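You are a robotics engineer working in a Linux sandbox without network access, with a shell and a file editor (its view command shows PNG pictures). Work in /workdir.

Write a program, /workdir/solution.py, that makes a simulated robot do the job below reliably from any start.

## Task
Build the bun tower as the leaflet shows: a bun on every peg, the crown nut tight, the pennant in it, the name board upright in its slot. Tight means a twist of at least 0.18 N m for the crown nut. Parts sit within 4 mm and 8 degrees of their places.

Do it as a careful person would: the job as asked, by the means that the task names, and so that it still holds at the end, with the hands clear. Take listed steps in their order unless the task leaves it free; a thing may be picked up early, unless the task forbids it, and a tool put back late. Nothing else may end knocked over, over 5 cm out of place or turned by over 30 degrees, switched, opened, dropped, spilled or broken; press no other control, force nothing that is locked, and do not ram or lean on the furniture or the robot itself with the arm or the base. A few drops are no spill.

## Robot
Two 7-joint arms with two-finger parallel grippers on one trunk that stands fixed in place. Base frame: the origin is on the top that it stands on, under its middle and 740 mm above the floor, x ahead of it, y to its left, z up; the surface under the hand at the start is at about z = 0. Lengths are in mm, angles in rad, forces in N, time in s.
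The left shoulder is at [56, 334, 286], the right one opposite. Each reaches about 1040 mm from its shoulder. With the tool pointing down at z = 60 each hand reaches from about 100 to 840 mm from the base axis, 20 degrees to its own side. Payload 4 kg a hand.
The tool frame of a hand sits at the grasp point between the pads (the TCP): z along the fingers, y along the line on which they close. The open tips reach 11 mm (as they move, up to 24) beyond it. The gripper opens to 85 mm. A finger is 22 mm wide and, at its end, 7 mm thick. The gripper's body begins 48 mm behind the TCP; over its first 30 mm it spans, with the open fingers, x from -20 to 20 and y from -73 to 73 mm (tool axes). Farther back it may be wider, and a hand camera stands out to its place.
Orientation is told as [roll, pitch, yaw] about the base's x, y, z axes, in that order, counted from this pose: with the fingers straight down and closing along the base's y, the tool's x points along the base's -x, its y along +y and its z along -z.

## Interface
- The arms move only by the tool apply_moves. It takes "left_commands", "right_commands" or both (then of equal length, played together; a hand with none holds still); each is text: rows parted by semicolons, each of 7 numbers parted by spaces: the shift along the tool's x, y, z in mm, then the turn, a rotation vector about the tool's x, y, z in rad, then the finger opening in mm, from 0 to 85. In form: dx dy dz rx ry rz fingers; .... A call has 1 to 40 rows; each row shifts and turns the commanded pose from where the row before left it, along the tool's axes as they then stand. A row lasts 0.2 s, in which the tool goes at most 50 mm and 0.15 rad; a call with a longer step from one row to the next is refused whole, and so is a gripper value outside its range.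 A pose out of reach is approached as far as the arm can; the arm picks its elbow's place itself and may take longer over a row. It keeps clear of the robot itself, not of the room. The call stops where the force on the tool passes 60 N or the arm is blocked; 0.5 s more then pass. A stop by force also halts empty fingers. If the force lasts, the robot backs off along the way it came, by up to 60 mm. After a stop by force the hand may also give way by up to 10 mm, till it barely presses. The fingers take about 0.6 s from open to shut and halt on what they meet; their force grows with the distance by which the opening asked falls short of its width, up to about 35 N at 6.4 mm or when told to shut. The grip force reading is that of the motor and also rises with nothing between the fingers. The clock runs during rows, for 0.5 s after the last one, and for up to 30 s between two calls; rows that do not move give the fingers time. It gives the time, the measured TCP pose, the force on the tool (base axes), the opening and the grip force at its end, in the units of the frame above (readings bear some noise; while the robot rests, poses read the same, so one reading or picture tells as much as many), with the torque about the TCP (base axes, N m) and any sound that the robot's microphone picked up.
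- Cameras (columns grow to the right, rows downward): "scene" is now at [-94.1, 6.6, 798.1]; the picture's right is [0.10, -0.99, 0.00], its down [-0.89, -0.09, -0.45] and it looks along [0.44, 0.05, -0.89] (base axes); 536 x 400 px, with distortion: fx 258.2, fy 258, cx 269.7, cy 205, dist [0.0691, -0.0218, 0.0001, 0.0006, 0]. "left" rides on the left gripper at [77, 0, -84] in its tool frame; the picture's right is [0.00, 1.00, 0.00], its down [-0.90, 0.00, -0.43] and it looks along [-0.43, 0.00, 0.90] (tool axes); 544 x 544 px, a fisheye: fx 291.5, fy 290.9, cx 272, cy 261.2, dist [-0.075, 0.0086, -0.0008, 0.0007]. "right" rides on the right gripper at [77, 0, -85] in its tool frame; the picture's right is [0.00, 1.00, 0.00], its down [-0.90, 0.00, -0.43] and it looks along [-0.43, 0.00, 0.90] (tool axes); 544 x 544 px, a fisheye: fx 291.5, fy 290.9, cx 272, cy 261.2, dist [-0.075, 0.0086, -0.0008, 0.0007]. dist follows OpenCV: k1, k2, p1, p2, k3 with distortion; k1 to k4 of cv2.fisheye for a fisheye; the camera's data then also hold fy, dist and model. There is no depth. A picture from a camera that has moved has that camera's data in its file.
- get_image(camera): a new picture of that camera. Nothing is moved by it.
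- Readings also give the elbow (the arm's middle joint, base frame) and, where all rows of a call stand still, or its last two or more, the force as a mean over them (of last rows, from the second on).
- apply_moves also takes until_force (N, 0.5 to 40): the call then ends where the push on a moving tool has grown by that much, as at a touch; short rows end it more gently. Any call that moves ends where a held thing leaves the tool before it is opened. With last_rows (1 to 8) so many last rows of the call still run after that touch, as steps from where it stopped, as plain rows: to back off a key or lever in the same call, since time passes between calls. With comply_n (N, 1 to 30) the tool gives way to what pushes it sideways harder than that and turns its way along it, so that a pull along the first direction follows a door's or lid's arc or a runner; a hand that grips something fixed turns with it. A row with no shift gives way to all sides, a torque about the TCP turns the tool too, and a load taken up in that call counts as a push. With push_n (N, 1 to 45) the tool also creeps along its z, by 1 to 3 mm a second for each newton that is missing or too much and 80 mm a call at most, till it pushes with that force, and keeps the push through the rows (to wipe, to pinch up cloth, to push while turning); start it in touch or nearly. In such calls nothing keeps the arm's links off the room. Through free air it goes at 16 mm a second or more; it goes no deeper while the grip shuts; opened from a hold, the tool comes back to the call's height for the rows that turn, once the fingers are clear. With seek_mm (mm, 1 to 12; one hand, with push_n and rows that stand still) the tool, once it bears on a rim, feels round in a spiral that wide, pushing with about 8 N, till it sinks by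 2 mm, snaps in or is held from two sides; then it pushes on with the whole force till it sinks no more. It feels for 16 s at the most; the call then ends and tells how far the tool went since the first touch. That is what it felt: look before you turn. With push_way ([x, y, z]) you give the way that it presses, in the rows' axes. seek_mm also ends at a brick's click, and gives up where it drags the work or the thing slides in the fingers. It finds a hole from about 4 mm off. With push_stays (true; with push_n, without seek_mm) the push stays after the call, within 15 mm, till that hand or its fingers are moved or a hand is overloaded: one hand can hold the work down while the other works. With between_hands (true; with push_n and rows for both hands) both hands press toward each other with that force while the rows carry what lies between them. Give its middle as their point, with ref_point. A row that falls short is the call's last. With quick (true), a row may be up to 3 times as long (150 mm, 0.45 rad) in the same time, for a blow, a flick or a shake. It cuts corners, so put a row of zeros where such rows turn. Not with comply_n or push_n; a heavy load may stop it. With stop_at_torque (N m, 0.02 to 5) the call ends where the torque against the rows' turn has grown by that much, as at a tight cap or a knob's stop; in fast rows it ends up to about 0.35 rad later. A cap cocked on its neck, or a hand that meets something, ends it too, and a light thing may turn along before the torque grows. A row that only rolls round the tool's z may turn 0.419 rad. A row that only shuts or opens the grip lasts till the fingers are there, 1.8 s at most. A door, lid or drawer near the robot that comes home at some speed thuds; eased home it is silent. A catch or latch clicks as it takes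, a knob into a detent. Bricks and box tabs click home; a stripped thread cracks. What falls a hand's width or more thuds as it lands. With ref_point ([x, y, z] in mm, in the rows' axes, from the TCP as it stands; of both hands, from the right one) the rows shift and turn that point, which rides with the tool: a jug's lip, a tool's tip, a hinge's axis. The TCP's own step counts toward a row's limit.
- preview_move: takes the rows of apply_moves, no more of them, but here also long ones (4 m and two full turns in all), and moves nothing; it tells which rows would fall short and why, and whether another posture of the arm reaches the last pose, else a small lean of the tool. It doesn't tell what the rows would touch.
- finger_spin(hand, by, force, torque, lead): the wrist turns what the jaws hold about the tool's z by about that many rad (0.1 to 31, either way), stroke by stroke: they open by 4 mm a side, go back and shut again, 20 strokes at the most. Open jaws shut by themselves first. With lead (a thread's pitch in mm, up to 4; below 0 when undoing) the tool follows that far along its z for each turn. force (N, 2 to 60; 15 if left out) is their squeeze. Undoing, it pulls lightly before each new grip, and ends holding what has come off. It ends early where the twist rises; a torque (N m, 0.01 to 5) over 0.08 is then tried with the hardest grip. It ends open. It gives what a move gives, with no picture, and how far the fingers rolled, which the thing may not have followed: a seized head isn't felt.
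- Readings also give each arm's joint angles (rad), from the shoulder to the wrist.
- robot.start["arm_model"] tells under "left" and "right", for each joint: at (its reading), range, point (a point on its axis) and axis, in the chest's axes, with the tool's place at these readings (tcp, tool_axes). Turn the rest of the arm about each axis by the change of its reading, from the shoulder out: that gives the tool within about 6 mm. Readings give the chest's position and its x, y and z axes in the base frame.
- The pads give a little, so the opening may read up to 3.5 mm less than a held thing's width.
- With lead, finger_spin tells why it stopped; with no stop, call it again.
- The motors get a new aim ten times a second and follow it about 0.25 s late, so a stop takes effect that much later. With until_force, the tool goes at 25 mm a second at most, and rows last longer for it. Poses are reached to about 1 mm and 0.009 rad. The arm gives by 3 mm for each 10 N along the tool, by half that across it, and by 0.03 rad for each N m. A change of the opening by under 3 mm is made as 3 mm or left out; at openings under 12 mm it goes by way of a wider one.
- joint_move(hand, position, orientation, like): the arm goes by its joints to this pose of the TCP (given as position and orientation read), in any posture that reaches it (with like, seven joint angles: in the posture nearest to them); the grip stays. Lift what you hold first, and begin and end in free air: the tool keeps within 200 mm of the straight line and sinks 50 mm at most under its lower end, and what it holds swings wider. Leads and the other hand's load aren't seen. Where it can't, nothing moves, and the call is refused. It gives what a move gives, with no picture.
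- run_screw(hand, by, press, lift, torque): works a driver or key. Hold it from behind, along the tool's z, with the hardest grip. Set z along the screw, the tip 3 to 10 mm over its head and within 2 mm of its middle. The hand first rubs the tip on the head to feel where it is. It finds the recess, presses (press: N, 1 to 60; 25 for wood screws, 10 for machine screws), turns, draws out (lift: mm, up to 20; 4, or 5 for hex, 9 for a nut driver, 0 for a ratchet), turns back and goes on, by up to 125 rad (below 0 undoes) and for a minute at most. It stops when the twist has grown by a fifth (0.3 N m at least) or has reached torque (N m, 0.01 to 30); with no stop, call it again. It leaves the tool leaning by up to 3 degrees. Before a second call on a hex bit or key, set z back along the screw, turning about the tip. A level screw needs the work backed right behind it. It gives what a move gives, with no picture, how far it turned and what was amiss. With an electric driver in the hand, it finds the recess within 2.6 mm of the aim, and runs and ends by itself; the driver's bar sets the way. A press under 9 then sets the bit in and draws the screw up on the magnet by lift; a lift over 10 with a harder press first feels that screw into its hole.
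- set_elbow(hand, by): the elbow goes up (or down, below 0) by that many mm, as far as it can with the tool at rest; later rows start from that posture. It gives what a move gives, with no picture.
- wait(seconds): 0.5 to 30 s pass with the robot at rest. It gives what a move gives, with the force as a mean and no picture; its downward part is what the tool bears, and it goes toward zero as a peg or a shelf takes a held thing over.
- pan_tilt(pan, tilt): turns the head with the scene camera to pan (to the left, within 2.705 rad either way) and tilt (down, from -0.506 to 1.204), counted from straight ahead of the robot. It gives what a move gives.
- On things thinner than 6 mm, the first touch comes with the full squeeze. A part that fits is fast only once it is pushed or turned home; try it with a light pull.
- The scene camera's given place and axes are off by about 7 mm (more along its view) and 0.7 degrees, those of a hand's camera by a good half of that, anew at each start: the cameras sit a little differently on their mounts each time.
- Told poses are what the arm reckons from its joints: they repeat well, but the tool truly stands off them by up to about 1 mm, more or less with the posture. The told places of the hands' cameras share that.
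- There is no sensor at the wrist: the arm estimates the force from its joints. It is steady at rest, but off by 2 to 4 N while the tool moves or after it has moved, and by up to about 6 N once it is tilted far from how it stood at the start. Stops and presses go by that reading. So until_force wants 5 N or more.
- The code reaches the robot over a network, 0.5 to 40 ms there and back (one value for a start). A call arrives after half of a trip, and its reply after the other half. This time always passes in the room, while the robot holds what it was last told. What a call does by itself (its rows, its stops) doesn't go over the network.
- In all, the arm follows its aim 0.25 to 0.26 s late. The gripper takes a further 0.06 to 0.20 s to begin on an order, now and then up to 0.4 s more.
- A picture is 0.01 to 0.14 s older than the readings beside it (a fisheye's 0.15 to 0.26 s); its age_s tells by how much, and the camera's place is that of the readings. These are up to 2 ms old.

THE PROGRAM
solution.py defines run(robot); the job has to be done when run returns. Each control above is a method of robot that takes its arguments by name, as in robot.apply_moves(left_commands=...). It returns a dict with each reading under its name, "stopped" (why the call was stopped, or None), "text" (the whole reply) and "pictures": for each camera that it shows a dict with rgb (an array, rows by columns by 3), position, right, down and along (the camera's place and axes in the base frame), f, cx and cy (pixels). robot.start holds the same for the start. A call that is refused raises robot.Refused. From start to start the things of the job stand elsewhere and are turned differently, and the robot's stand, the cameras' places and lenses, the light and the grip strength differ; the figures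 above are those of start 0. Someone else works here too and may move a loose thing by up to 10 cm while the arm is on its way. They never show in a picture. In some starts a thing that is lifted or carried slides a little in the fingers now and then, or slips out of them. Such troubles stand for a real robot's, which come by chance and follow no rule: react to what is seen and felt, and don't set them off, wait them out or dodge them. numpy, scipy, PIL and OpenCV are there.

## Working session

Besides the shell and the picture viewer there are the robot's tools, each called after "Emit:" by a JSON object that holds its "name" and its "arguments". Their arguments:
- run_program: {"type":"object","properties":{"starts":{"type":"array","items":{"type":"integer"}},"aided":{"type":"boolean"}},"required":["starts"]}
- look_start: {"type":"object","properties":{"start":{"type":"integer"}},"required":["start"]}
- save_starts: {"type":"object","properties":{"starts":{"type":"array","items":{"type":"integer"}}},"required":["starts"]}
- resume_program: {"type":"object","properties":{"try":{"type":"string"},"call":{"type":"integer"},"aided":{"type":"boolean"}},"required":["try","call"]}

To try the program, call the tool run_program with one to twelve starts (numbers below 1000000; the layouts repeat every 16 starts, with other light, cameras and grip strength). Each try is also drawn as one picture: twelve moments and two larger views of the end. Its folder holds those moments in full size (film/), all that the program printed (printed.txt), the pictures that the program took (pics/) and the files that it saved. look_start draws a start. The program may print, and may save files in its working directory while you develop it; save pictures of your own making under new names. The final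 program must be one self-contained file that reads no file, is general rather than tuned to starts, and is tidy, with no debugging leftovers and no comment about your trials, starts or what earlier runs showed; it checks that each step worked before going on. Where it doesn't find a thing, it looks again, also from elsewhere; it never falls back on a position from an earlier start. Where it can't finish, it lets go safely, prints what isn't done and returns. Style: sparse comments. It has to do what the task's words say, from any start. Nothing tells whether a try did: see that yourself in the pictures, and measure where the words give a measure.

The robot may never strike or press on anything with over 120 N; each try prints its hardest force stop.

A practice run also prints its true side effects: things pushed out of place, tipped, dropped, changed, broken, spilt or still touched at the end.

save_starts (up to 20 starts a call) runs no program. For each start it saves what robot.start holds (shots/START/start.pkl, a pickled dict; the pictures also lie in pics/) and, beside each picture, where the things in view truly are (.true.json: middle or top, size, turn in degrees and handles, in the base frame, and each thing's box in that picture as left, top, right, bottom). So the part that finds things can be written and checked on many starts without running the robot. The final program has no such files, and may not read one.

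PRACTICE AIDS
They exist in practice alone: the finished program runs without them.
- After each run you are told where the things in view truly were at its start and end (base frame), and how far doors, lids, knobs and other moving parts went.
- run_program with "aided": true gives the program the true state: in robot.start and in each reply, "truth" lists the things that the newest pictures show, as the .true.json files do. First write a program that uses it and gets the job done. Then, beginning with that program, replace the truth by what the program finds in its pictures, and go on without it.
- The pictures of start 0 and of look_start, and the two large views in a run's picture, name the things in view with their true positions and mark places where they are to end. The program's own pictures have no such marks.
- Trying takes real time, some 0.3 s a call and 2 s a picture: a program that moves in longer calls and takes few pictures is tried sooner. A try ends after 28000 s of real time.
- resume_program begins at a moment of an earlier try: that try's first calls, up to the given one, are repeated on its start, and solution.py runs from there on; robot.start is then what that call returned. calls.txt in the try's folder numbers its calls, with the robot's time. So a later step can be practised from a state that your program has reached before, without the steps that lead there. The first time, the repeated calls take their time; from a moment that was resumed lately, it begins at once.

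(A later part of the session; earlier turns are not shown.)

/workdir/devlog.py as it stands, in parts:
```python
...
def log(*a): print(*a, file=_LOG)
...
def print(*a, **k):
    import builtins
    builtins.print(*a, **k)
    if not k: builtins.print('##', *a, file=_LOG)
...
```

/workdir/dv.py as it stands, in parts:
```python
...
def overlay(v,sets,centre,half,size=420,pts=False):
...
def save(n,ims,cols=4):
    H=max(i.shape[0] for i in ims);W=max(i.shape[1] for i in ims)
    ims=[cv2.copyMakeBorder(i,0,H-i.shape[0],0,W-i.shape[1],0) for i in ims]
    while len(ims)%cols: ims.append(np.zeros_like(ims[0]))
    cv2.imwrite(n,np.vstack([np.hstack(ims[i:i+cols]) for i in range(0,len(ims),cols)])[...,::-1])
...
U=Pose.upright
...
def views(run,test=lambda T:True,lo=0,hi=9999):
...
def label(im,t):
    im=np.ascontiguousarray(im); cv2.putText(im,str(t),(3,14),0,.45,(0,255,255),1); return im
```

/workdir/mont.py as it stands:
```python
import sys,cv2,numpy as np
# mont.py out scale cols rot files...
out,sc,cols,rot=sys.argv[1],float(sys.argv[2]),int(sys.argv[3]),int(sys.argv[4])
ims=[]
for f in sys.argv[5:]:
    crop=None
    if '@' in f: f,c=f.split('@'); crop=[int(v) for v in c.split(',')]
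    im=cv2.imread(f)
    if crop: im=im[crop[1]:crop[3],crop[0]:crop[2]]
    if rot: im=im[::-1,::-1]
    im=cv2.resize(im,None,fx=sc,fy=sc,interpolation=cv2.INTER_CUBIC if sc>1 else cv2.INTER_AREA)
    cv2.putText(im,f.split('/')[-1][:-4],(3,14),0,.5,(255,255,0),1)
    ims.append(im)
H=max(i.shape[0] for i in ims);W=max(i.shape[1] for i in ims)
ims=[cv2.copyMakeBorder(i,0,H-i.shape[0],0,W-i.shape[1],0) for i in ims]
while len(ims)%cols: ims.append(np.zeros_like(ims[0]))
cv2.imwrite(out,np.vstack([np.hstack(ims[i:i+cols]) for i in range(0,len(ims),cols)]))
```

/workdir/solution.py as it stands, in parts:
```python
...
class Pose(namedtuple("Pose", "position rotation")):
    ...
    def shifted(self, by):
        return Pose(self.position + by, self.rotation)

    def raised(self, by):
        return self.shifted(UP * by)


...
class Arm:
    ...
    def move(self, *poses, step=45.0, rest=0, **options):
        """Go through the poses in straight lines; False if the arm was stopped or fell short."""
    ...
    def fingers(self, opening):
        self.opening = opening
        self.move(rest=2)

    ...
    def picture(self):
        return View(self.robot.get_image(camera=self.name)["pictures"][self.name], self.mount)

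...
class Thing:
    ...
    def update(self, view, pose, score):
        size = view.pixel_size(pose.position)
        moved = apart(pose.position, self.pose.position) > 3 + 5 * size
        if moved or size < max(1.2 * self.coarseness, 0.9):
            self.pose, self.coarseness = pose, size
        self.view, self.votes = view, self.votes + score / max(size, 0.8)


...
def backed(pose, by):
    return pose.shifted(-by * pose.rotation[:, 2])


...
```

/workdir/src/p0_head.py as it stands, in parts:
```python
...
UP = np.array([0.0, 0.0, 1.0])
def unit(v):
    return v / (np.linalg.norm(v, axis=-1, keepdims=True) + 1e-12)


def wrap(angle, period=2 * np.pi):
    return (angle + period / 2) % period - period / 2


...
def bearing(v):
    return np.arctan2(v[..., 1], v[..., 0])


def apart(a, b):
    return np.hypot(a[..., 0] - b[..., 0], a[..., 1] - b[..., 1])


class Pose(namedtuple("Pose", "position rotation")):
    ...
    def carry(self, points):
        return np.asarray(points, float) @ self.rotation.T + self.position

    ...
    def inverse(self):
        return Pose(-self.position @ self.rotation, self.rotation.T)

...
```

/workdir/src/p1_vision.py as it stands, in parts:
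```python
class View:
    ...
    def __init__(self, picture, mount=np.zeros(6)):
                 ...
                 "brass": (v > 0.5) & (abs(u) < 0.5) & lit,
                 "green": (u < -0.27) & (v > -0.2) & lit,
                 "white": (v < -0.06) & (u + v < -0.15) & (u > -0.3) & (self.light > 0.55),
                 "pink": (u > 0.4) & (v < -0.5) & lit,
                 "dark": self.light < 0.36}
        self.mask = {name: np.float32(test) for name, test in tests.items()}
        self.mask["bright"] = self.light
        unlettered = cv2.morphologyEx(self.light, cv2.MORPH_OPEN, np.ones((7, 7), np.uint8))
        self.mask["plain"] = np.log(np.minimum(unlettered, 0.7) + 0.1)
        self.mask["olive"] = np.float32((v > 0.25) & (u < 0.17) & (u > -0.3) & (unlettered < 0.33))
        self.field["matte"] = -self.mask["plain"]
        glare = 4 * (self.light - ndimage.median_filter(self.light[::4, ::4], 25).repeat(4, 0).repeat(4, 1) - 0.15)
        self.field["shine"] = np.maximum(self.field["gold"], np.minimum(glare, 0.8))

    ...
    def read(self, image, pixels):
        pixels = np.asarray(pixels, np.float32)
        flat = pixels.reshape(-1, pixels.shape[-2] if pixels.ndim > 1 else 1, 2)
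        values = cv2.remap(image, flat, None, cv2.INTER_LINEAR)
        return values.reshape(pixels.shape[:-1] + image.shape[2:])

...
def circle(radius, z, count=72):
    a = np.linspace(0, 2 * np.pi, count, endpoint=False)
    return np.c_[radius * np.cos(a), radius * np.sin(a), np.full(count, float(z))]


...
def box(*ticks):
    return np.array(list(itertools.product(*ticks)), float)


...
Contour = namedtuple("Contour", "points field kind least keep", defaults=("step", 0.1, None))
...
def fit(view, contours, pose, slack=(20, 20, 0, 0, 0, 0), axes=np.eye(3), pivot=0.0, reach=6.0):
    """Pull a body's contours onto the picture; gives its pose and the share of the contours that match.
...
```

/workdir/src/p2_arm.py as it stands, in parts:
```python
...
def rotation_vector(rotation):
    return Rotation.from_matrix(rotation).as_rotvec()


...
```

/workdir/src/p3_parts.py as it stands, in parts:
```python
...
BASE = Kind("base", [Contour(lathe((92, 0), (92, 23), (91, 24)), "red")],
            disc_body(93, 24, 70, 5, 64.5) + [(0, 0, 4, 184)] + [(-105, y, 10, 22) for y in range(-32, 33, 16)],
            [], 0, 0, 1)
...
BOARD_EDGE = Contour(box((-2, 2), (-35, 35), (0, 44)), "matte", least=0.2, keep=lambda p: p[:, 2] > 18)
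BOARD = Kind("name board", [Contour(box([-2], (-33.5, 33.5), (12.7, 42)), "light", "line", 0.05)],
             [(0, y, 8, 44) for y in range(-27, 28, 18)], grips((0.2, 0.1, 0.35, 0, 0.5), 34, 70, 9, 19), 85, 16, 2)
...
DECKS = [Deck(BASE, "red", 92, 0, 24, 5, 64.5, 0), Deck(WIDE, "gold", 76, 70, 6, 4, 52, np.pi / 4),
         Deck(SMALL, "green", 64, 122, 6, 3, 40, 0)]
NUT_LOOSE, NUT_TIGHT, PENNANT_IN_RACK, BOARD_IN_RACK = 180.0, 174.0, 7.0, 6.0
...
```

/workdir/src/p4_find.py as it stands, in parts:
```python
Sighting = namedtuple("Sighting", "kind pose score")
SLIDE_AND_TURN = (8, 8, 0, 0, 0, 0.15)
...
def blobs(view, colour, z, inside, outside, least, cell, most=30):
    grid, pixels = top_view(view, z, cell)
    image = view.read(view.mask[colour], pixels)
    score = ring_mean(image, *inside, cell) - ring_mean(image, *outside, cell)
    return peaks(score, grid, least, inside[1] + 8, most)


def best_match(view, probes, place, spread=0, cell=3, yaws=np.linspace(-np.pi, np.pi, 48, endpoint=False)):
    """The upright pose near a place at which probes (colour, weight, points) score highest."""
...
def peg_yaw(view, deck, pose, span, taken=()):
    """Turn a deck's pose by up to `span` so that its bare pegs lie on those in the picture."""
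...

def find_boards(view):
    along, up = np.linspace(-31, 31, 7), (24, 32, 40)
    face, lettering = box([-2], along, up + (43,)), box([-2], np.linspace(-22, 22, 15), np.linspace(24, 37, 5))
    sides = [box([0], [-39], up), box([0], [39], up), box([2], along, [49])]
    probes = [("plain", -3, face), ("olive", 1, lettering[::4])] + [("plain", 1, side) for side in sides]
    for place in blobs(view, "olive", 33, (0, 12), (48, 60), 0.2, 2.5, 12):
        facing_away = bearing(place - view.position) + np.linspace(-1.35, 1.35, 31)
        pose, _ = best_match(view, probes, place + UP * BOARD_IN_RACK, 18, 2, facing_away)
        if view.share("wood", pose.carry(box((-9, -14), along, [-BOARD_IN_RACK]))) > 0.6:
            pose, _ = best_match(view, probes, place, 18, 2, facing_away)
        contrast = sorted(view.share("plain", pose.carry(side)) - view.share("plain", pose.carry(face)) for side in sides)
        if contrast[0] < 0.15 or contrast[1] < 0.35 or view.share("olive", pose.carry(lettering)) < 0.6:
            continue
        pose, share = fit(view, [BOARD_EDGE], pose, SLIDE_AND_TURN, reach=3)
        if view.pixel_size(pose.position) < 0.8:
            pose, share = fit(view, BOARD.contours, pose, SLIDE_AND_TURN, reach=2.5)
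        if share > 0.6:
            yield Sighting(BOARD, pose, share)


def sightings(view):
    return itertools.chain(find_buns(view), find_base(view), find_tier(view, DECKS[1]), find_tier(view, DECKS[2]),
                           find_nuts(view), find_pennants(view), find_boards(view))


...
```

View /workdir/v/a.png

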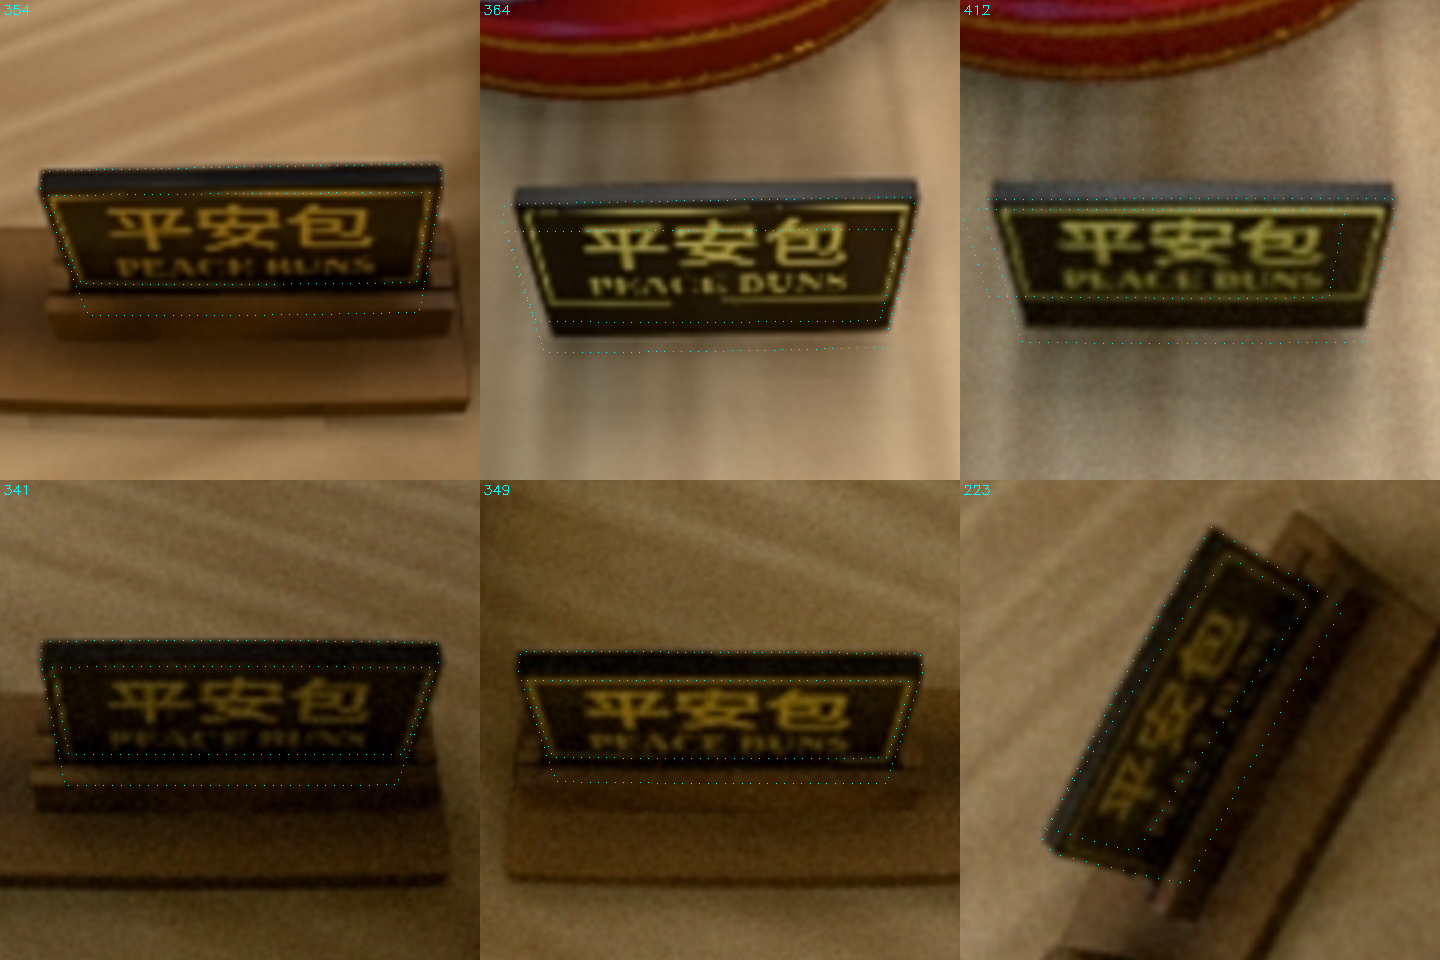

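```bash
cd /workdir && python3 - <<'E'
p='src/p4_find.py'; s=open(p).read()
a=s.index('def find_boards'); b=s.index('def sightings')
s=s[:a]+'''def find_boards(view):
    along, up = np.linspace(-31, 31, 7), (24, 32, 40)
    face, lettering = box([-2], along, up + (43,)), box([-2], np.linspace(-22, 22, 15), np.linspace(24, 37, 5))
    sides = [box([0], [-38.5], up), box([0], [38.5], up), box([3], along, [47])]
    probes = [("slate", 3, face), ("olive", 1, lettering[::4])] + [("slate", -1, side) for side in sides]
    for place in blobs(view, "olive", 33, (0, 12), (48, 60), 0.2, 2.5, 8):
        facing_away = bearing(place - view.position) + np.linspace(-1.2, 1.2, 27)
        pose, _ = best_match(view, probes, place + UP * BOARD_IN_RACK, 18, 2, facing_away)
        if view.share("wood", pose.carry(box((-9, -14), along, [-BOARD_IN_RACK]))) > 0.6:
            pose, _ = best_match(view, probes, place, 18, 2, facing_away)
        pose, share = fit(view, [BOARD_EDGE], pose, SLIDE_AND_TURN, reach=4)
        contrast = sorted(view.share("slate", pose.carry(face)) - view.share("slate", pose.carry(side)) for side in sides)
        face_on = unit(pose.position + 30 * UP - view.position) @ pose.rotation[:, 0] > 0.3
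        lettered = view.share("olive", pose.carry(lettering)) > 0.4 and view.share("gold", pose.carry(lettering)) > 0.1
        if share > 0.65 and face_on and lettered and contrast[0] > 0.15 and contrast[1] > 0.35:
            yield Sighting(BOARD, pose, share)


'''+s[b:]
open(p,'w').write(s)
p='src/p1_vision.py'; s=open(p).read()
s=s.replace('''        self.mask["plain"] = np.log(np.minimum(unlettered, 0.7) + 0.1)
''','''        grey = np.minimum(3.5 * self.field["white"], 1.1) * (self.light < 0.8)
        self.mask["slate"] = self.field["slate"] = np.maximum(-np.log(np.minimum(unlettered, 0.7) + 0.1), grey)
''').replace('''        self.field["matte"] = -self.mask["plain"]
''','').replace('"matte"','"slate"')
open(p,'w').write(s)
p='src/p3_parts.py'; s=open(p).read()
s=s.replace('"matte"','"slate"')
open(p,'w').write(s)
E
time python3 t22.py
```

```text
016_start0 5 miss 1 fp [39] err [1.3 1.4 0. ] yaw sd 0.01 t 0.45
[]
016_start3 8 miss 7 fp [] err [1.  1.6 0.8] yaw sd 0.01 t 0.45
[]
016_start9 7 miss 4 fp [] err [2.3 1.6 0. ] yaw sd 0.01 t 0.38
[[125.0, 2.8, -0.19, 0.0, -0.43, 0.88, 0.69], [133.0, 2.18, -0.45, 0.0, -0.43, 0.95, 0.73], [354.0, 0.03, 0.82, 0.0, -0.42, 0.92, 0.69]]
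016_start9 12 miss 5 fp [] err [1.  3.1 0. ] yaw sd 1.35 t 0.49
[[364.0, 0.58, 3.51, 0.0, 1.57, 0.99, 0.69], [412.0, 1.31, 2.77, 0.0, -1.57, 0.98, 0.76], [424.0, 1.14, 2.52, 0.0, -1.57, 0.94, 0.77], [435.0, 1.23, 2.78, 0.0, 1.57, 0.97, 0.76], [447.0, 1.49, 2.6, 0.0, 1.57, 0.91, 0.76]]
016_start15 10 miss 16 fp [154] err [2.2 2.1 0. ] yaw sd 0.01 t 0.43
[[138.0, -3.05, -2.12, 0.0, 0.29, 0.8, 0.63], [145.0, -3.07, -2.21, 0.0, 0.29, 0.9, 0.66], [336.0, 1.24, 0.32, 0.0, 0.29, 0.85, 0.73], [341.0, -2.19, -1.34, 0.0, 0.3, 0.86, 0.73], [349.0, 0.62, 0.03, 0.0, 0.3, 0.83, 0.71]]
real	2m35.575s
user	2m29.792s
sys	0m3.404s
```

View /workdir/v/a.png

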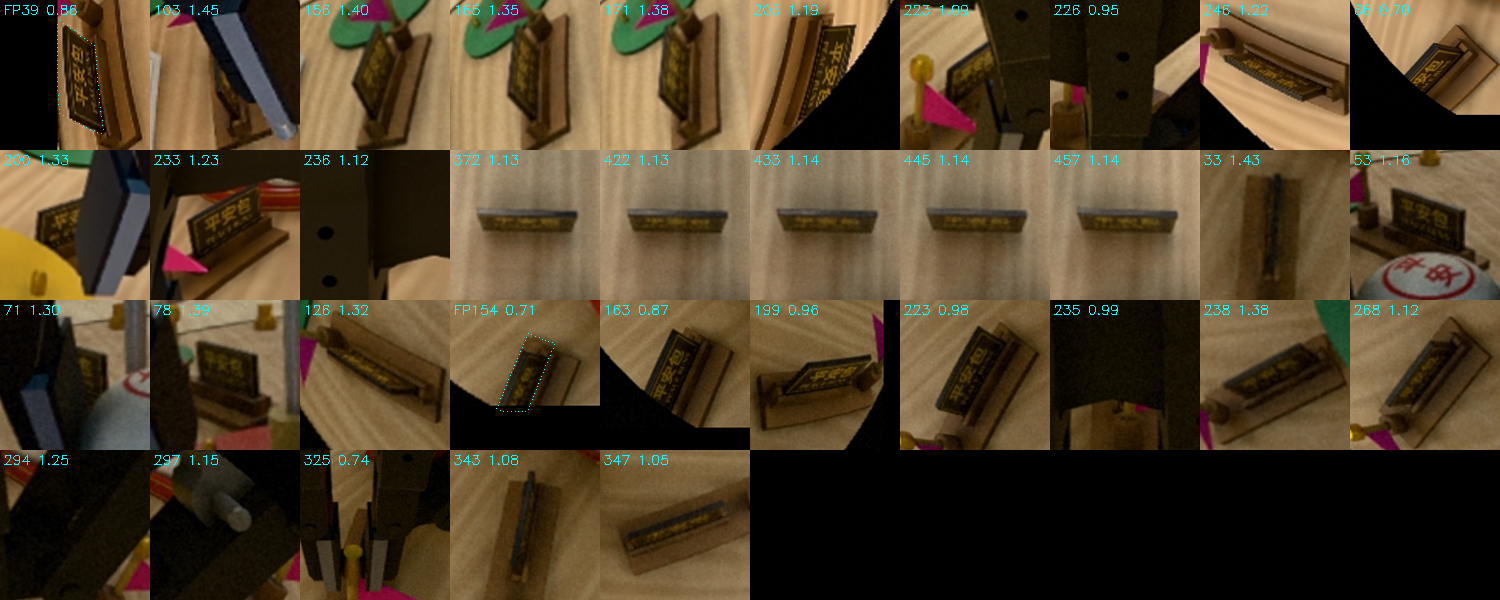

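```bash
cd /workdir && tail -22 runs/016_start15/log.txt | cut -c1-200; ls runs/016_start15/pics | grep png | tail -5; ls runs/016_start15/film; cd runs/016_start15/pics; python3 ../../../mont.py /workdir/v/a.png 0.92 3 1 $(ls *.png | tail -3)
```

```text
  810 r [ 251.5 -747.    46.9] err [-0.7 -0.   0.7] [-3  3  2] F [-1.1  1.2  1.4] g 85.1 q 0.8 0.9 -0.9  
  811 r [ 251.5 -747.    46.9] err [-0.8 -0.   0.9] [-1  4  3] F [-0.7  1.3  1.5] g 70.0 q 0.8 0.9 -0.9  
  813 r [ 251.5 -747.   106.9] err [-0.5 -0.2  1.2] [-1  4  3] F [-0.8  0.9  0.8] g 70.0 q 0.9 1.0 -1.0  
install name board None [ 178.6 -573.1    6. ]
  816 r [ 176.4 -573.2  108.8] err [-1.5 -0.4  0.2] [-3  4  3] F [-0.5  1.5  0.6] g 70.0 q 1.1 0.7 -1.1  
in hand [-0.  -0.1 -0. ] [-1.7 -0.8 -1.8] 0.99
tower False [ 282.8 -571.2    0. ] 0.5 [-0.8  1.1  0. ]
  817 r [ 175.6 -572.1   71.8] err [-1.4 -0.3  0.6] [-4  5  4] F [-0.5  0.5  1.1] g 70.0 q 0.9 0.6 -0.8  
  818 r [ 176.8 -571.8   69.8] err [-1.8  0.2  0.2] [-4  7  5] F [-0.1  0.3  1.6] g 70.0 q 0.9 0.6 -0.8  
  820 r [ 176.8 -571.8   43.8] err [-1.5  0.2 15.8] [-2  7  6] F [-0.4  2.3  2. ] g 70.0 q 0.8 0.5 -0.8  stopped in row 8 (right hand): TOUCH
left 11.8
  821 r [ 175.3 -571.6   43.6] err [ 0.1 -0.4 15.9] [-2 -2  0] F [1.  2.3 1.1] g 70.0 q 0.8 0.5 -0.8  stopped in row 2 (right hand): TOUCH
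left 11.7
  830 r [ 171.  -576.2   39.3] err [0. 0. 0.] [0 0 0] F [-2.6 -0.1  1.9] g 70.0 q 0.8 0.5 -0.6 SEEK the right tool went since the first touch: [-4.3, -4.0, -20.3] | stopped in row 2 (right hand): it s
left -8.5
  832 r [ 171.  -576.2   39.3] err [ 0.1  0.  -0.1] [0 0 0] F [-2.2  0.3  0.9] g 85.1 q 0.8 0.5 -0.6  
  833 r [ 166.7 -575.5  109.2] err [-0.3  0.2 -0.4] [-2  0  0] F [ 0.6 -0.1  1.3] g 85.1 q 1.1 0.7 -1.1  
  look r [ 1.1  0.8  5.2 -7.6 -0.3  1.7]  1
confirm [-0.2 -2.6  0. ] 0.22 [ 0.5 61.6 22.1]
## The bun tower is built.
  835 l [-62.9 689.6 360. ] err [ 0.1 -0.3  0.1] [-1 -2  1] F [-0.1 -0.9  0.1] g 85.1 q 0.9 1.5 1.2  
  842 r [ 161.6 -696.2  360. ] err [-1.9  0.6  0.2] [-3 -4 -4] F [0.8 0.9 0.5] g 85.1 q 2.0 1.5 0.8  
347_right.png
349_right.png
352_right.png
355_right.png
364_right.png
00_0s.png
01_29s.png
02_59s.png
03_103s.png
04_131s.png
05_166s.png
06_225s.png
07_283s.png
08_356s.png
09_503s.png
10_675s.png
11_842s.png
```

View /workdir/v/a.png

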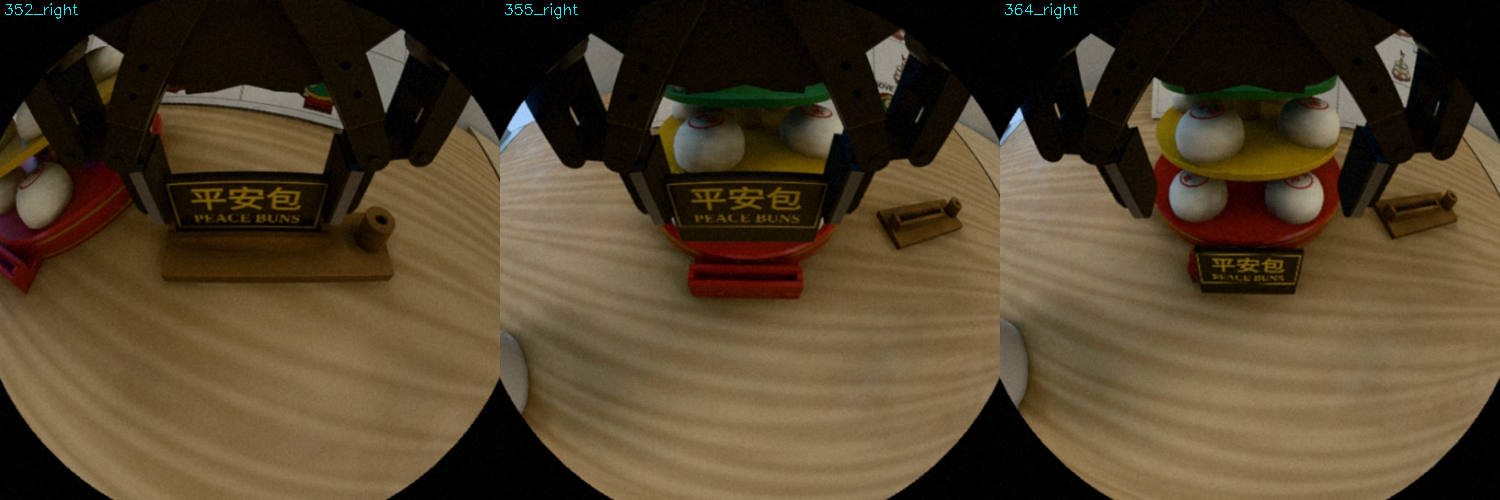

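```bash
cd /workdir && cat > t23.py <<'E'
from dv import *
ims=[]
v=next(views('016_start15',lo=355,hi=355))
base=U((282.8,-571.2,0),np.radians(.5))
print(fit(v,BASE.contours,base,(6,6,0,0,0,0),reach=5))
c=base.carry([-105,0,22])
top=np.vstack([box((-112.5,-97.5),np.linspace(-39.3,39.3,30),[22]),box([-112.5],np.linspace(-39.3,39.3,30),[0]),box((-107.5,-102.5),np.linspace(-36,36,30),[22])])
ims.append(overlay(v,[(top,base)],c,50,740,True))
bd=U((252.2,-746.8,6),0.3)
w=next(views('016_start15',lo=352,hi=352))
ims.append(overlay(w,[(BOARD_EDGE.points,bd),(BOARD.contours[0].points,bd)],bd.position+25*UP,50,740))
print(fit(w,BOARD.contours,bd,(3,3,0,0,0,.05),reach=2.5)[0].position,fit(w,BOARD.contours,bd,(3,3,3,0,0,.05),reach=2.5)[0].position)
save('v/a.png',[np.uint8(np.clip(i*1.8,0,255)) for i in ims],2)
E
python3 t23.py; cat runs/016_start15/calls.txt | tail -12 | cut -c1-150
```

```text
(Pose(position=array([ 283.4, -571.1,    0. ]), rotation=array([[ 1., -0.,  0.],
       [ 0.,  1.,  0.],
       [ 0.,  0.,  1.]])), 0.155)
[ 252.9 -746.2    6. ] [ 252.2 -746.4    6.8]
308 815.7 s apply_moves
309 815.7 s get_image
310 817.2 s apply_moves
311 817.9 s apply_moves
312 820.0 s apply_moves
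313 821.0 s apply_moves
314 830.4 s apply_moves
315 831.7 s apply_moves
316 833.4 s apply_moves
317 833.4 s get_image
318 835.3 s apply_moves
319 842.5 s apply_moves
```

View /workdir/v/a.png

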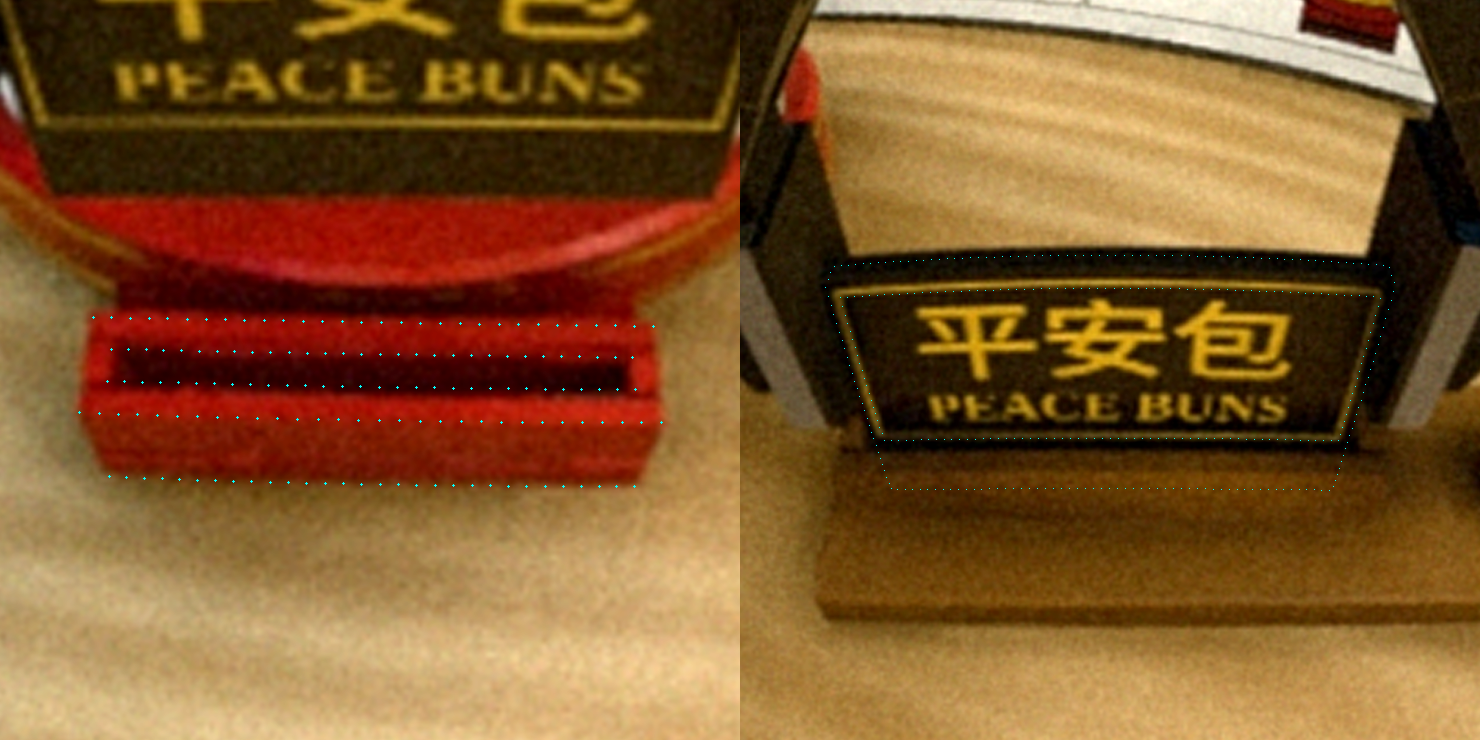

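```bash
cd /workdir && cat > t23.py <<'E'
from dv import *
ims=[]
FULL=Contour(box((-2, 2), (-35, 35), (0, 44)), "slate", least=0.2, keep=lambda p:(p[:,2]<.1)|(p[:,2]>43.9))
v=next(views('016_start15',lo=364,hi=364))
base=U((282.8,-571.2,0),np.radians(.5))
b2,s=fit(v,BASE.contours,base,(6,6,0,0,0,0),reach=6);print('base',b2.position,s)
bd,s=fit(v,[FULL]+BOARD.contours,U((169,-576,0),0),(6,6,0,0,0,.1),reach=5); print(bd.position,bd.yaw,s)
ims.append(overlay(v,[(BOARD_EDGE.points,bd),(BOARD.contours[0].points,bd),(BASE.contours[0].points,b2)],bd.position+25*UP,60,500))
w=next(views('016_start15',lo=352,hi=352)); bd=U((252.9,-746.2,6),0.3); hold=w.T.inverse()@bd
v=next(views('016_start15',lo=355,hi=355)); p=v.T@hold; print('pred',p.position,rotation_vector(p.rotation)*1000)
ims.append(overlay(v,[(BOARD_EDGE.points,p),(BOARD.contours[0].points,p)],p.position+22*UP,45,500))
q,s=fit(v,[FULL]+BOARD.contours,p,(5,5,5,.1,.2,.1),reach=3); print('6dof',q.position,rotation_vector(q.rotation)*1000,s)
ims.append(overlay(v,[(BOARD_EDGE.points,q),(BOARD.contours[0].points,q)],p.position+22*UP,45,500))
save('v/a.png',[np.uint8(np.clip(i*1.8,0,255)) for i in ims],3)
E
python3 t23.py; grep -n "SEEK" runs/016_start15/log.txt | tail -1
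```

```text
base [ 283.3 -572.2    0. ] 0.28
[ 173.5 -576.4    0. ] 0.013516130377502558 0.4897959183673469
pred [ 177.  -573.7   67.2] [-3.4  3.7 23.4]
6dof [ 175.9 -573.8   68.3] [-11.    9.   11.7] 0.9568106312292359
397:  830 r [ 171.  -576.2   39.3] err [0. 0. 0.] [0 0 0] F [-2.6 -0.1  1.9] g 70.0 q 0.8 0.5 -0.6 SEEK the right tool went since the first touch: [-4.3, -4.0, -20.3] | stopped in row 2 (right hand): it sank and bears again, or is held from two sides; the commanded pose is now the measured one
```

View /workdir/v/a.png

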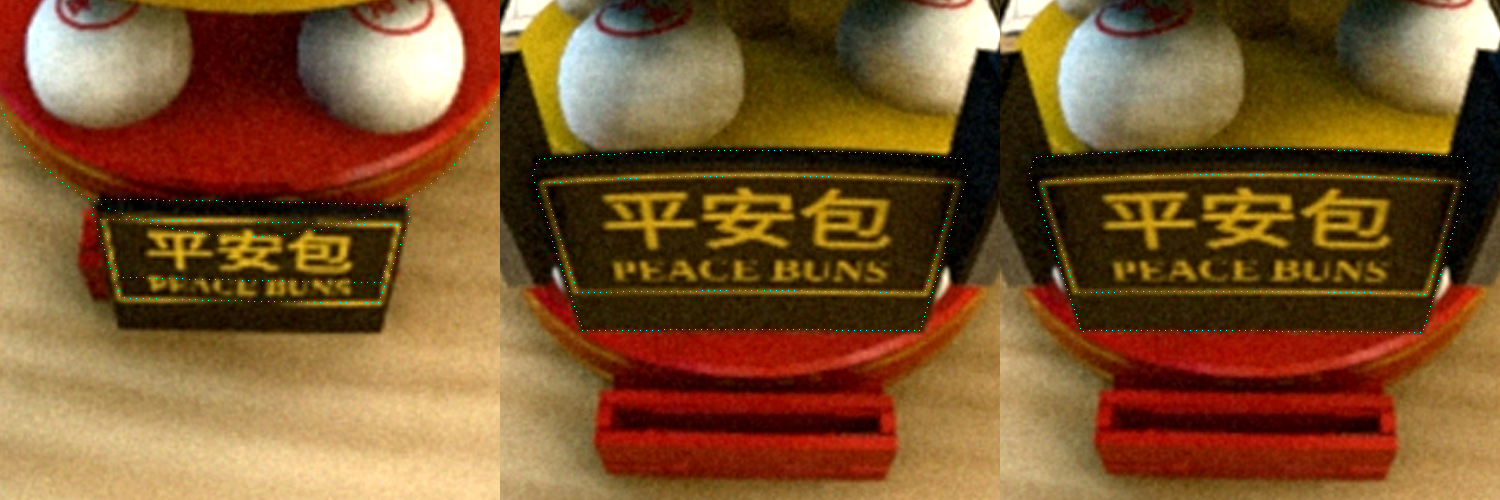

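```bash
cd /workdir && grep -h -A4 "take wide\|take small" runs/01[56]_start*/log.txt | grep -v "^--" | cut -c1-130 | awk 'NR%5==1||NR%5==0' ; cat > t23.py <<'E'
from dv import *
ims=[]
for run in ('016_start0','016_start3','016_start9','016_start15'):
    L=open(f'runs/{run}/log.txt').read()
    for name,deck in (('wide',DECKS[1]),('small',DECKS[2])):
        m=re.findall(r'take %s tier \[([^\]]*)\] (\w+) (\S+) (\S+)'%name,L)[-1]; c=np.array(m[0].split(),float)
        vs=list(views(run,lambda T:apart(T.position,c)<45 and T.position[2]<130 ))
        vs=[v for v in vs if v.share(deck.colour,circle(30,6)+c)>.3][-2:]
        out=[]
        for v in vs:
            p,s=fit(v,deck.kind.contours,U(c),(6,6,0,0,0,0),reach=5); q=peg_yaw(v,deck,p,np.pi/deck.pegs+.05)
            out.append(np.degrees(wrap(q.yaw-bearing(v.T.rotation[:,0]),2*np.pi/deck.pegs)) if q else np.nan)
        print(run,name,[v.k for v in vs],np.round(out,1))
        ims.append(label(overlay(vs[-1],[],c+UP*48,20,360),run+name))
save('v/a.png',ims,4)
E
python3 t23.py
```

```text
take wide tier [ 314.9 -244.1    0. ] right 0.45 1.81 1.3
  298 r [ 312.9 -239.4   49.8] err [-1.8  0.8  0.5] [ 0 -2  5] F [-0.9  0.2 -0.1] g 48.6 q3 0.0 q7 0.4 {'until_force': 9} 
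take wide tier [ 314.6 -244.7    0. ] right 0.45 0.49 1.4
  328 r [ 319.5 -241.5   49.8] err [-0.1 -0.5 -0.8] [-3 -4  6] F [ 1.2 -2.2 -0.2] g 48.3 q 0.2 0.9 0.2  
take small tier [ 580.7 -401.9    0. ] right 0 -0.54 1.6
  480 r [ 580.4 -402.1   51. ] err [-0.4  0.5 -0.4] [4 3 1] F [ 0.9 -1.7  1.4] g 20.5 q 0.3 0.8 -0.1  
take wide tier [  42.8 -779.3    0. ] right 0.45 -0.97 1.3
  273 r [  45.7 -783.1   49.8] err [ 1.5 -0.6  0.2] [-8 -6 -6] F [-1.9 -0.6  2.9] g 20.5 q 0.3 1.2 0.6  
take small tier [ 292.5 -929.7    0. ] right 0 -1.32 0.8
  431 r [ 290.5 -927.1   51. ] err [ 2.1  0.1 -1.4] [4 4 4] F [0.1 1.4 3.1] g 20.5 q 0.3 1.1 0.0  
take wide tier [ 269.9 -306.8    0. ] right 0.45 -0.48 1.4
  271 r [ 273.6 -308.    49.8] err [ 0.4  0.2 -0. ] [3 1 3] F [0.4 0.5 1.5] g 20.5 q -0.2 0.7 -0.3  
take small tier [ 470.4 -401.1    0. ] right 0 -0.96 0.9
  418 r [ 469.7 -399.6   51. ] err [ 0.1 -1.2 -0.2] [ 2  1 -3] F [-0.5  1.7  1.7] g 20.5 q 0.2 0.6 -0.6  
take wide tier [  81.8 -548.5    0. ] right 0.45 -1.03 1.4
  292 r [  84.9 -553.5   49.8] err [0.6 0.1 0.4] [-3 -2 -1] F [ 1.7 -1.9  1.2] g 21.2 q 0.4 0.8 0.4  
take small tier [ 463.7 -673.9    0. ] right 0 -1.38 0.9
  454 r [ 463.7 -672.5   51. ] err [ 0.6  0.8 -0.9] [ 2 -2 -1] F [1.2 0.8 0.9] g 21.2 q 0.4 0.8 -0.4  
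016_start0 wide [162, 165] [-45.  -43.2]
016_start0 small [243, 246] [44.6 38.2]
016_start3 wide [143, 146] [-15.4 -22.3]
016_start3 small [223, 226] [-59.9 -54.1]
016_start9 wide [151, 154] [-30.  -32.2]
016_start9 small [233, 236] [14.  14.5]
016_start15 wide [148, 151] [14.7 21.6]
016_start15 small [232, 235] [30.2 37.3]
```

View /workdir/v/a.png

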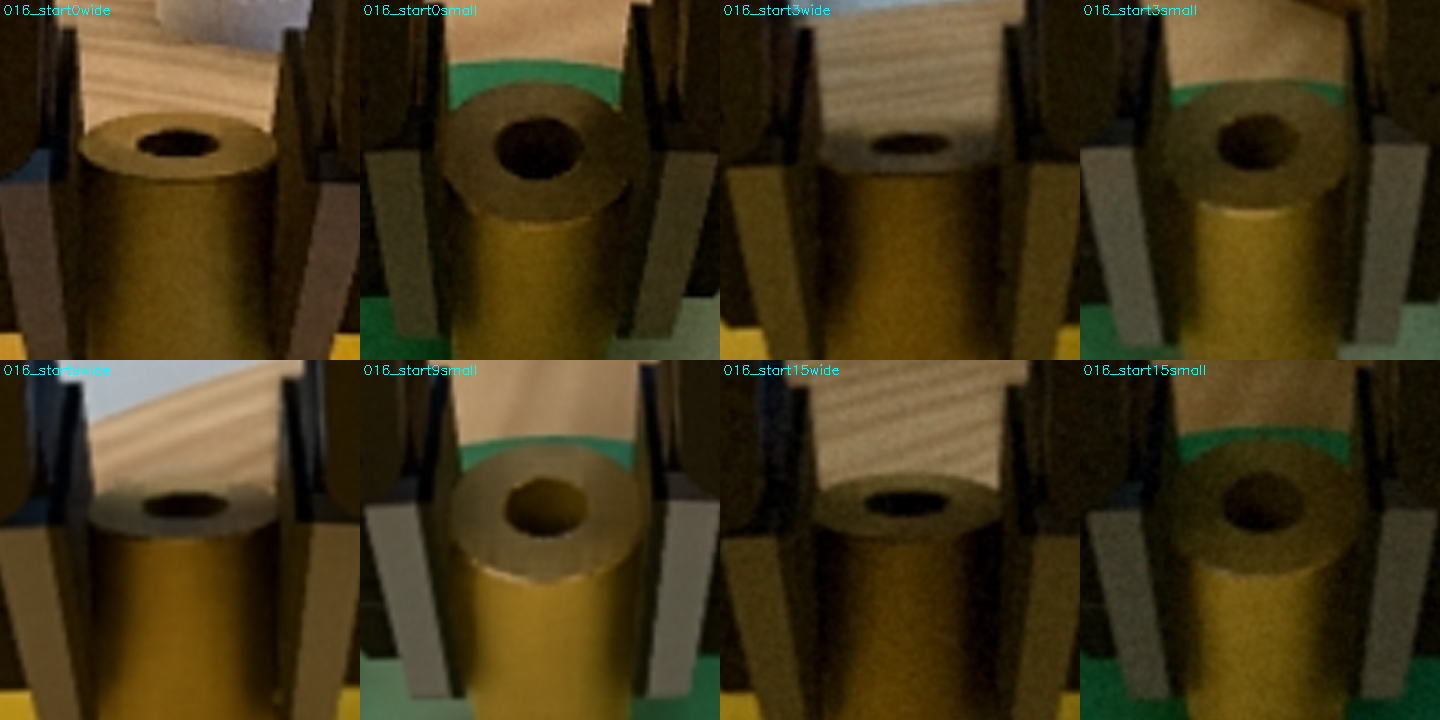

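```bash
cd /workdir
cat src/p[0-6]*.py > solution.py; cat >> solution.py <<'E'
np.set_printoptions(precision=1, suppress=True, linewidth=200)
def run(robot):
    r = robot.wait(seconds=0.5); robot.start.update(r) if isinstance(robot.start, dict) else None
    arm = Arm(robot, "right"); arm.opening = 0.0
    R = arm.aim.rotation
    arm.move(Pose(np.array([178, -572.1, 72.]), R), step=12, rest=2)
    for x in (178.5, 179.5, 177.5, 180.5, 176.5, 181.5, 175.5, 182.5):
        arm.move(Pose(np.array([x, -572.1, 70.]), R), step=12, rest=2)
        miss = arm.pose.position - (x, -572.1, 70)
        arm.move(arm.aim.shifted(-0.8 * miss * (1, 1, 0)).raised(-2), rest=2)
        p0 = arm.pose.position.copy(); arm.picture()
        arm.move(*(Pose(np.r_[arm.aim.position[:2], z], R) for z in np.arange(66, 42, -2.)), until_force=6)
        print(x, p0, arm.pose.position, arm.force, bool(arm.reply["stopped"]))
        arm.move(rest=2); arm.picture()
        arm.move(Pose(np.r_[arm.aim.position[:2], 70], R), step=8)
    arm.move(arm.aim.raised(39), rest=2); arm.picture()
E
```

```text
(no output)
```

Emit:
{"name": "resume_program", "arguments": {"try": "016_start15", "call": 309}}

```text
start 15: the program ran to its end; ended at 870 s after 60 calls; force stops 0; side effects: bt board is still touched; picture: runs/017_start15/film.png
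truly, at the start (base frame, mm): bun tower base middle [273.0, -572.0, 92.0], turned -90.0 degrees; wide tower tier middle [43.0, -778.0, 26.0], turned 4.0 degrees; small tower tier middle [291.0, -926.0, 26.0], turned -16.0 degrees; model bun middle [36.0, -579.0, 16.0], turned -157.0 degrees; model bun middle [5.0, -156.0, 16.0], turned -37.0 degrees; model bun middle [443.0, -318.0, 16.0], turned 77.0 degrees; model bun middle [456.0, -200.0, 16.0], turned 7.0 degrees; model bun middle [164.0, -404.0, 16.0], turned -24.0 degrees; model bun middle [307.0, -389.0, 16.0], turned 89.0 degrees; model bun middle [205.0, -264.0, 16.0], turned -50.0 degrees; model bun middle [170.0, -177.0, 16.0], turned -118.0 degrees; model bun middle [236.0, -83.0, 16.0], turned 86.0 degrees; model bun middle [341.0, -122.0, 16.0], turned -54.0 degrees; model bun middle [4.0, -498.0, 16.0], turned 139.0 degrees; model bun middle [315.0, -310.0, 16.0], turned -148.0 degrees; pennant middle [290.0, -807.0, 43.0], turned 16.0 degrees
truly, at the end (base frame, mm): bun tower base middle [273.0, -571.0, 92.0], turned -90.0 degrees; wide tower tier middle [284.0, -571.0, 96.0], turned 16.0 degrees; small tower tier middle [284.0, -571.0, 148.0], turned 53.0 degrees; model bun middle [279.0, -612.0, 144.0], turned -179.0 degrees; model bun middle [232.0, -609.0, 40.0], turned -147.0 degrees; model bun middle [329.0, -596.0, 92.0], turned -51.0 degrees; model bun middle [303.0, -509.0, 40.0], turned 65.0 degrees; model bun middle [348.0, -570.0, 40.0], turned -155.0 degrees; model bun middle [239.0, -547.0, 92.0], turned 141.0 degrees; model bun middle [259.0, -617.0, 92.0], turned 91.0 degrees; model bun middle [252.0, -548.0, 144.0], turned 3.0 degrees; model bun middle [320.0, -555.0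, 144.0], turned -90.0 degrees; model bun middle [308.0, -527.0, 92.0], turned -69.0 degrees; model bun middle [231.0, -534.0, 40.0], turned 32.0 degrees; name board middle [183.0, -572.0, 92.0], turned -89.0 degrees; pennant holder middle [257.0, -764.0, 14.0], turned -73.0 degrees
178.5 [ 178.7 -571.9   68. ] [ 178.8 -572.    47.8] [1.4 0.1 1.2] True
179.5 [ 179.8 -571.5   67.6] [ 180.1 -571.6   59.6] [-1.5 -0.3  1.7] True
177.5 [ 177.  -571.8   67.7] [ 178.1 -571.4   57.6] [1.8 0.7 1.7] True
180.5 [ 180.1 -572.9   68.4] [ 180.3 -572.8   59.2] [-0.1  0.2  1.3] True
176.5 [ 175.9 -571.9   68.7] [ 176.5 -572.    59.8] [-1.5  1.1  1.2] True
181.5 [ 180.9 -572.1   67.6] [ 181.4 -571.4   59.5] [-0.8  1.2  2.3] True
175.5 [ 175.  -572.4   67.8] [ 175.3 -571.4   59.5] [-2.   0.4  2. ] True
182.5 [ 182.3 -572.7   67.7] [ 182.9 -572.7   59.5] [-1.3  1.5  2.5] True
```

```bash
cd /workdir && cat src/p[0-6]*.py > solution.py; cat >> solution.py <<'E'
np.set_printoptions(precision=1, suppress=True, linewidth=200)
def run(robot):
    r = robot.wait(seconds=0.5); robot.start.update(r)
    arm = Arm(robot, "right"); arm.opening = 0.0
    print(arm.pose.position)
    for cam in ("right","scene"):
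        t = robot.get_image(camera=cam)["truth"]
        for x in (t if isinstance(t,list) else t.get("things",t)):
            if "bun" not in str(x.get("name")) or "base" in str(x.get("name")): print(cam, x)
    R = arm.aim.rotation
    arm.move(Pose(np.array([178.5, -572.1, 70.]), R), step=12, rest=2)
    arm.move(*(Pose(np.r_[arm.aim.position[:2], z], R) for z in np.arange(66, 42, -2.)), until_force=6)
    arm.move(*(Pose(np.r_[arm.aim.position[:2], z], R) for z in np.arange(arm.aim.position[2]-2, 42, -2.)), until_force=6)
    print(arm.pose.position)
    arm.fingers(85); arm.move(backed(arm.aim,70),rest=2)
    t = robot.get_image(camera="right")["truth"]
    for x in (t if isinstance(t,list) else t.get("things",t)):
        if "board" in str(x.get("name")): print(x)
E
```

```text
(no output)
```

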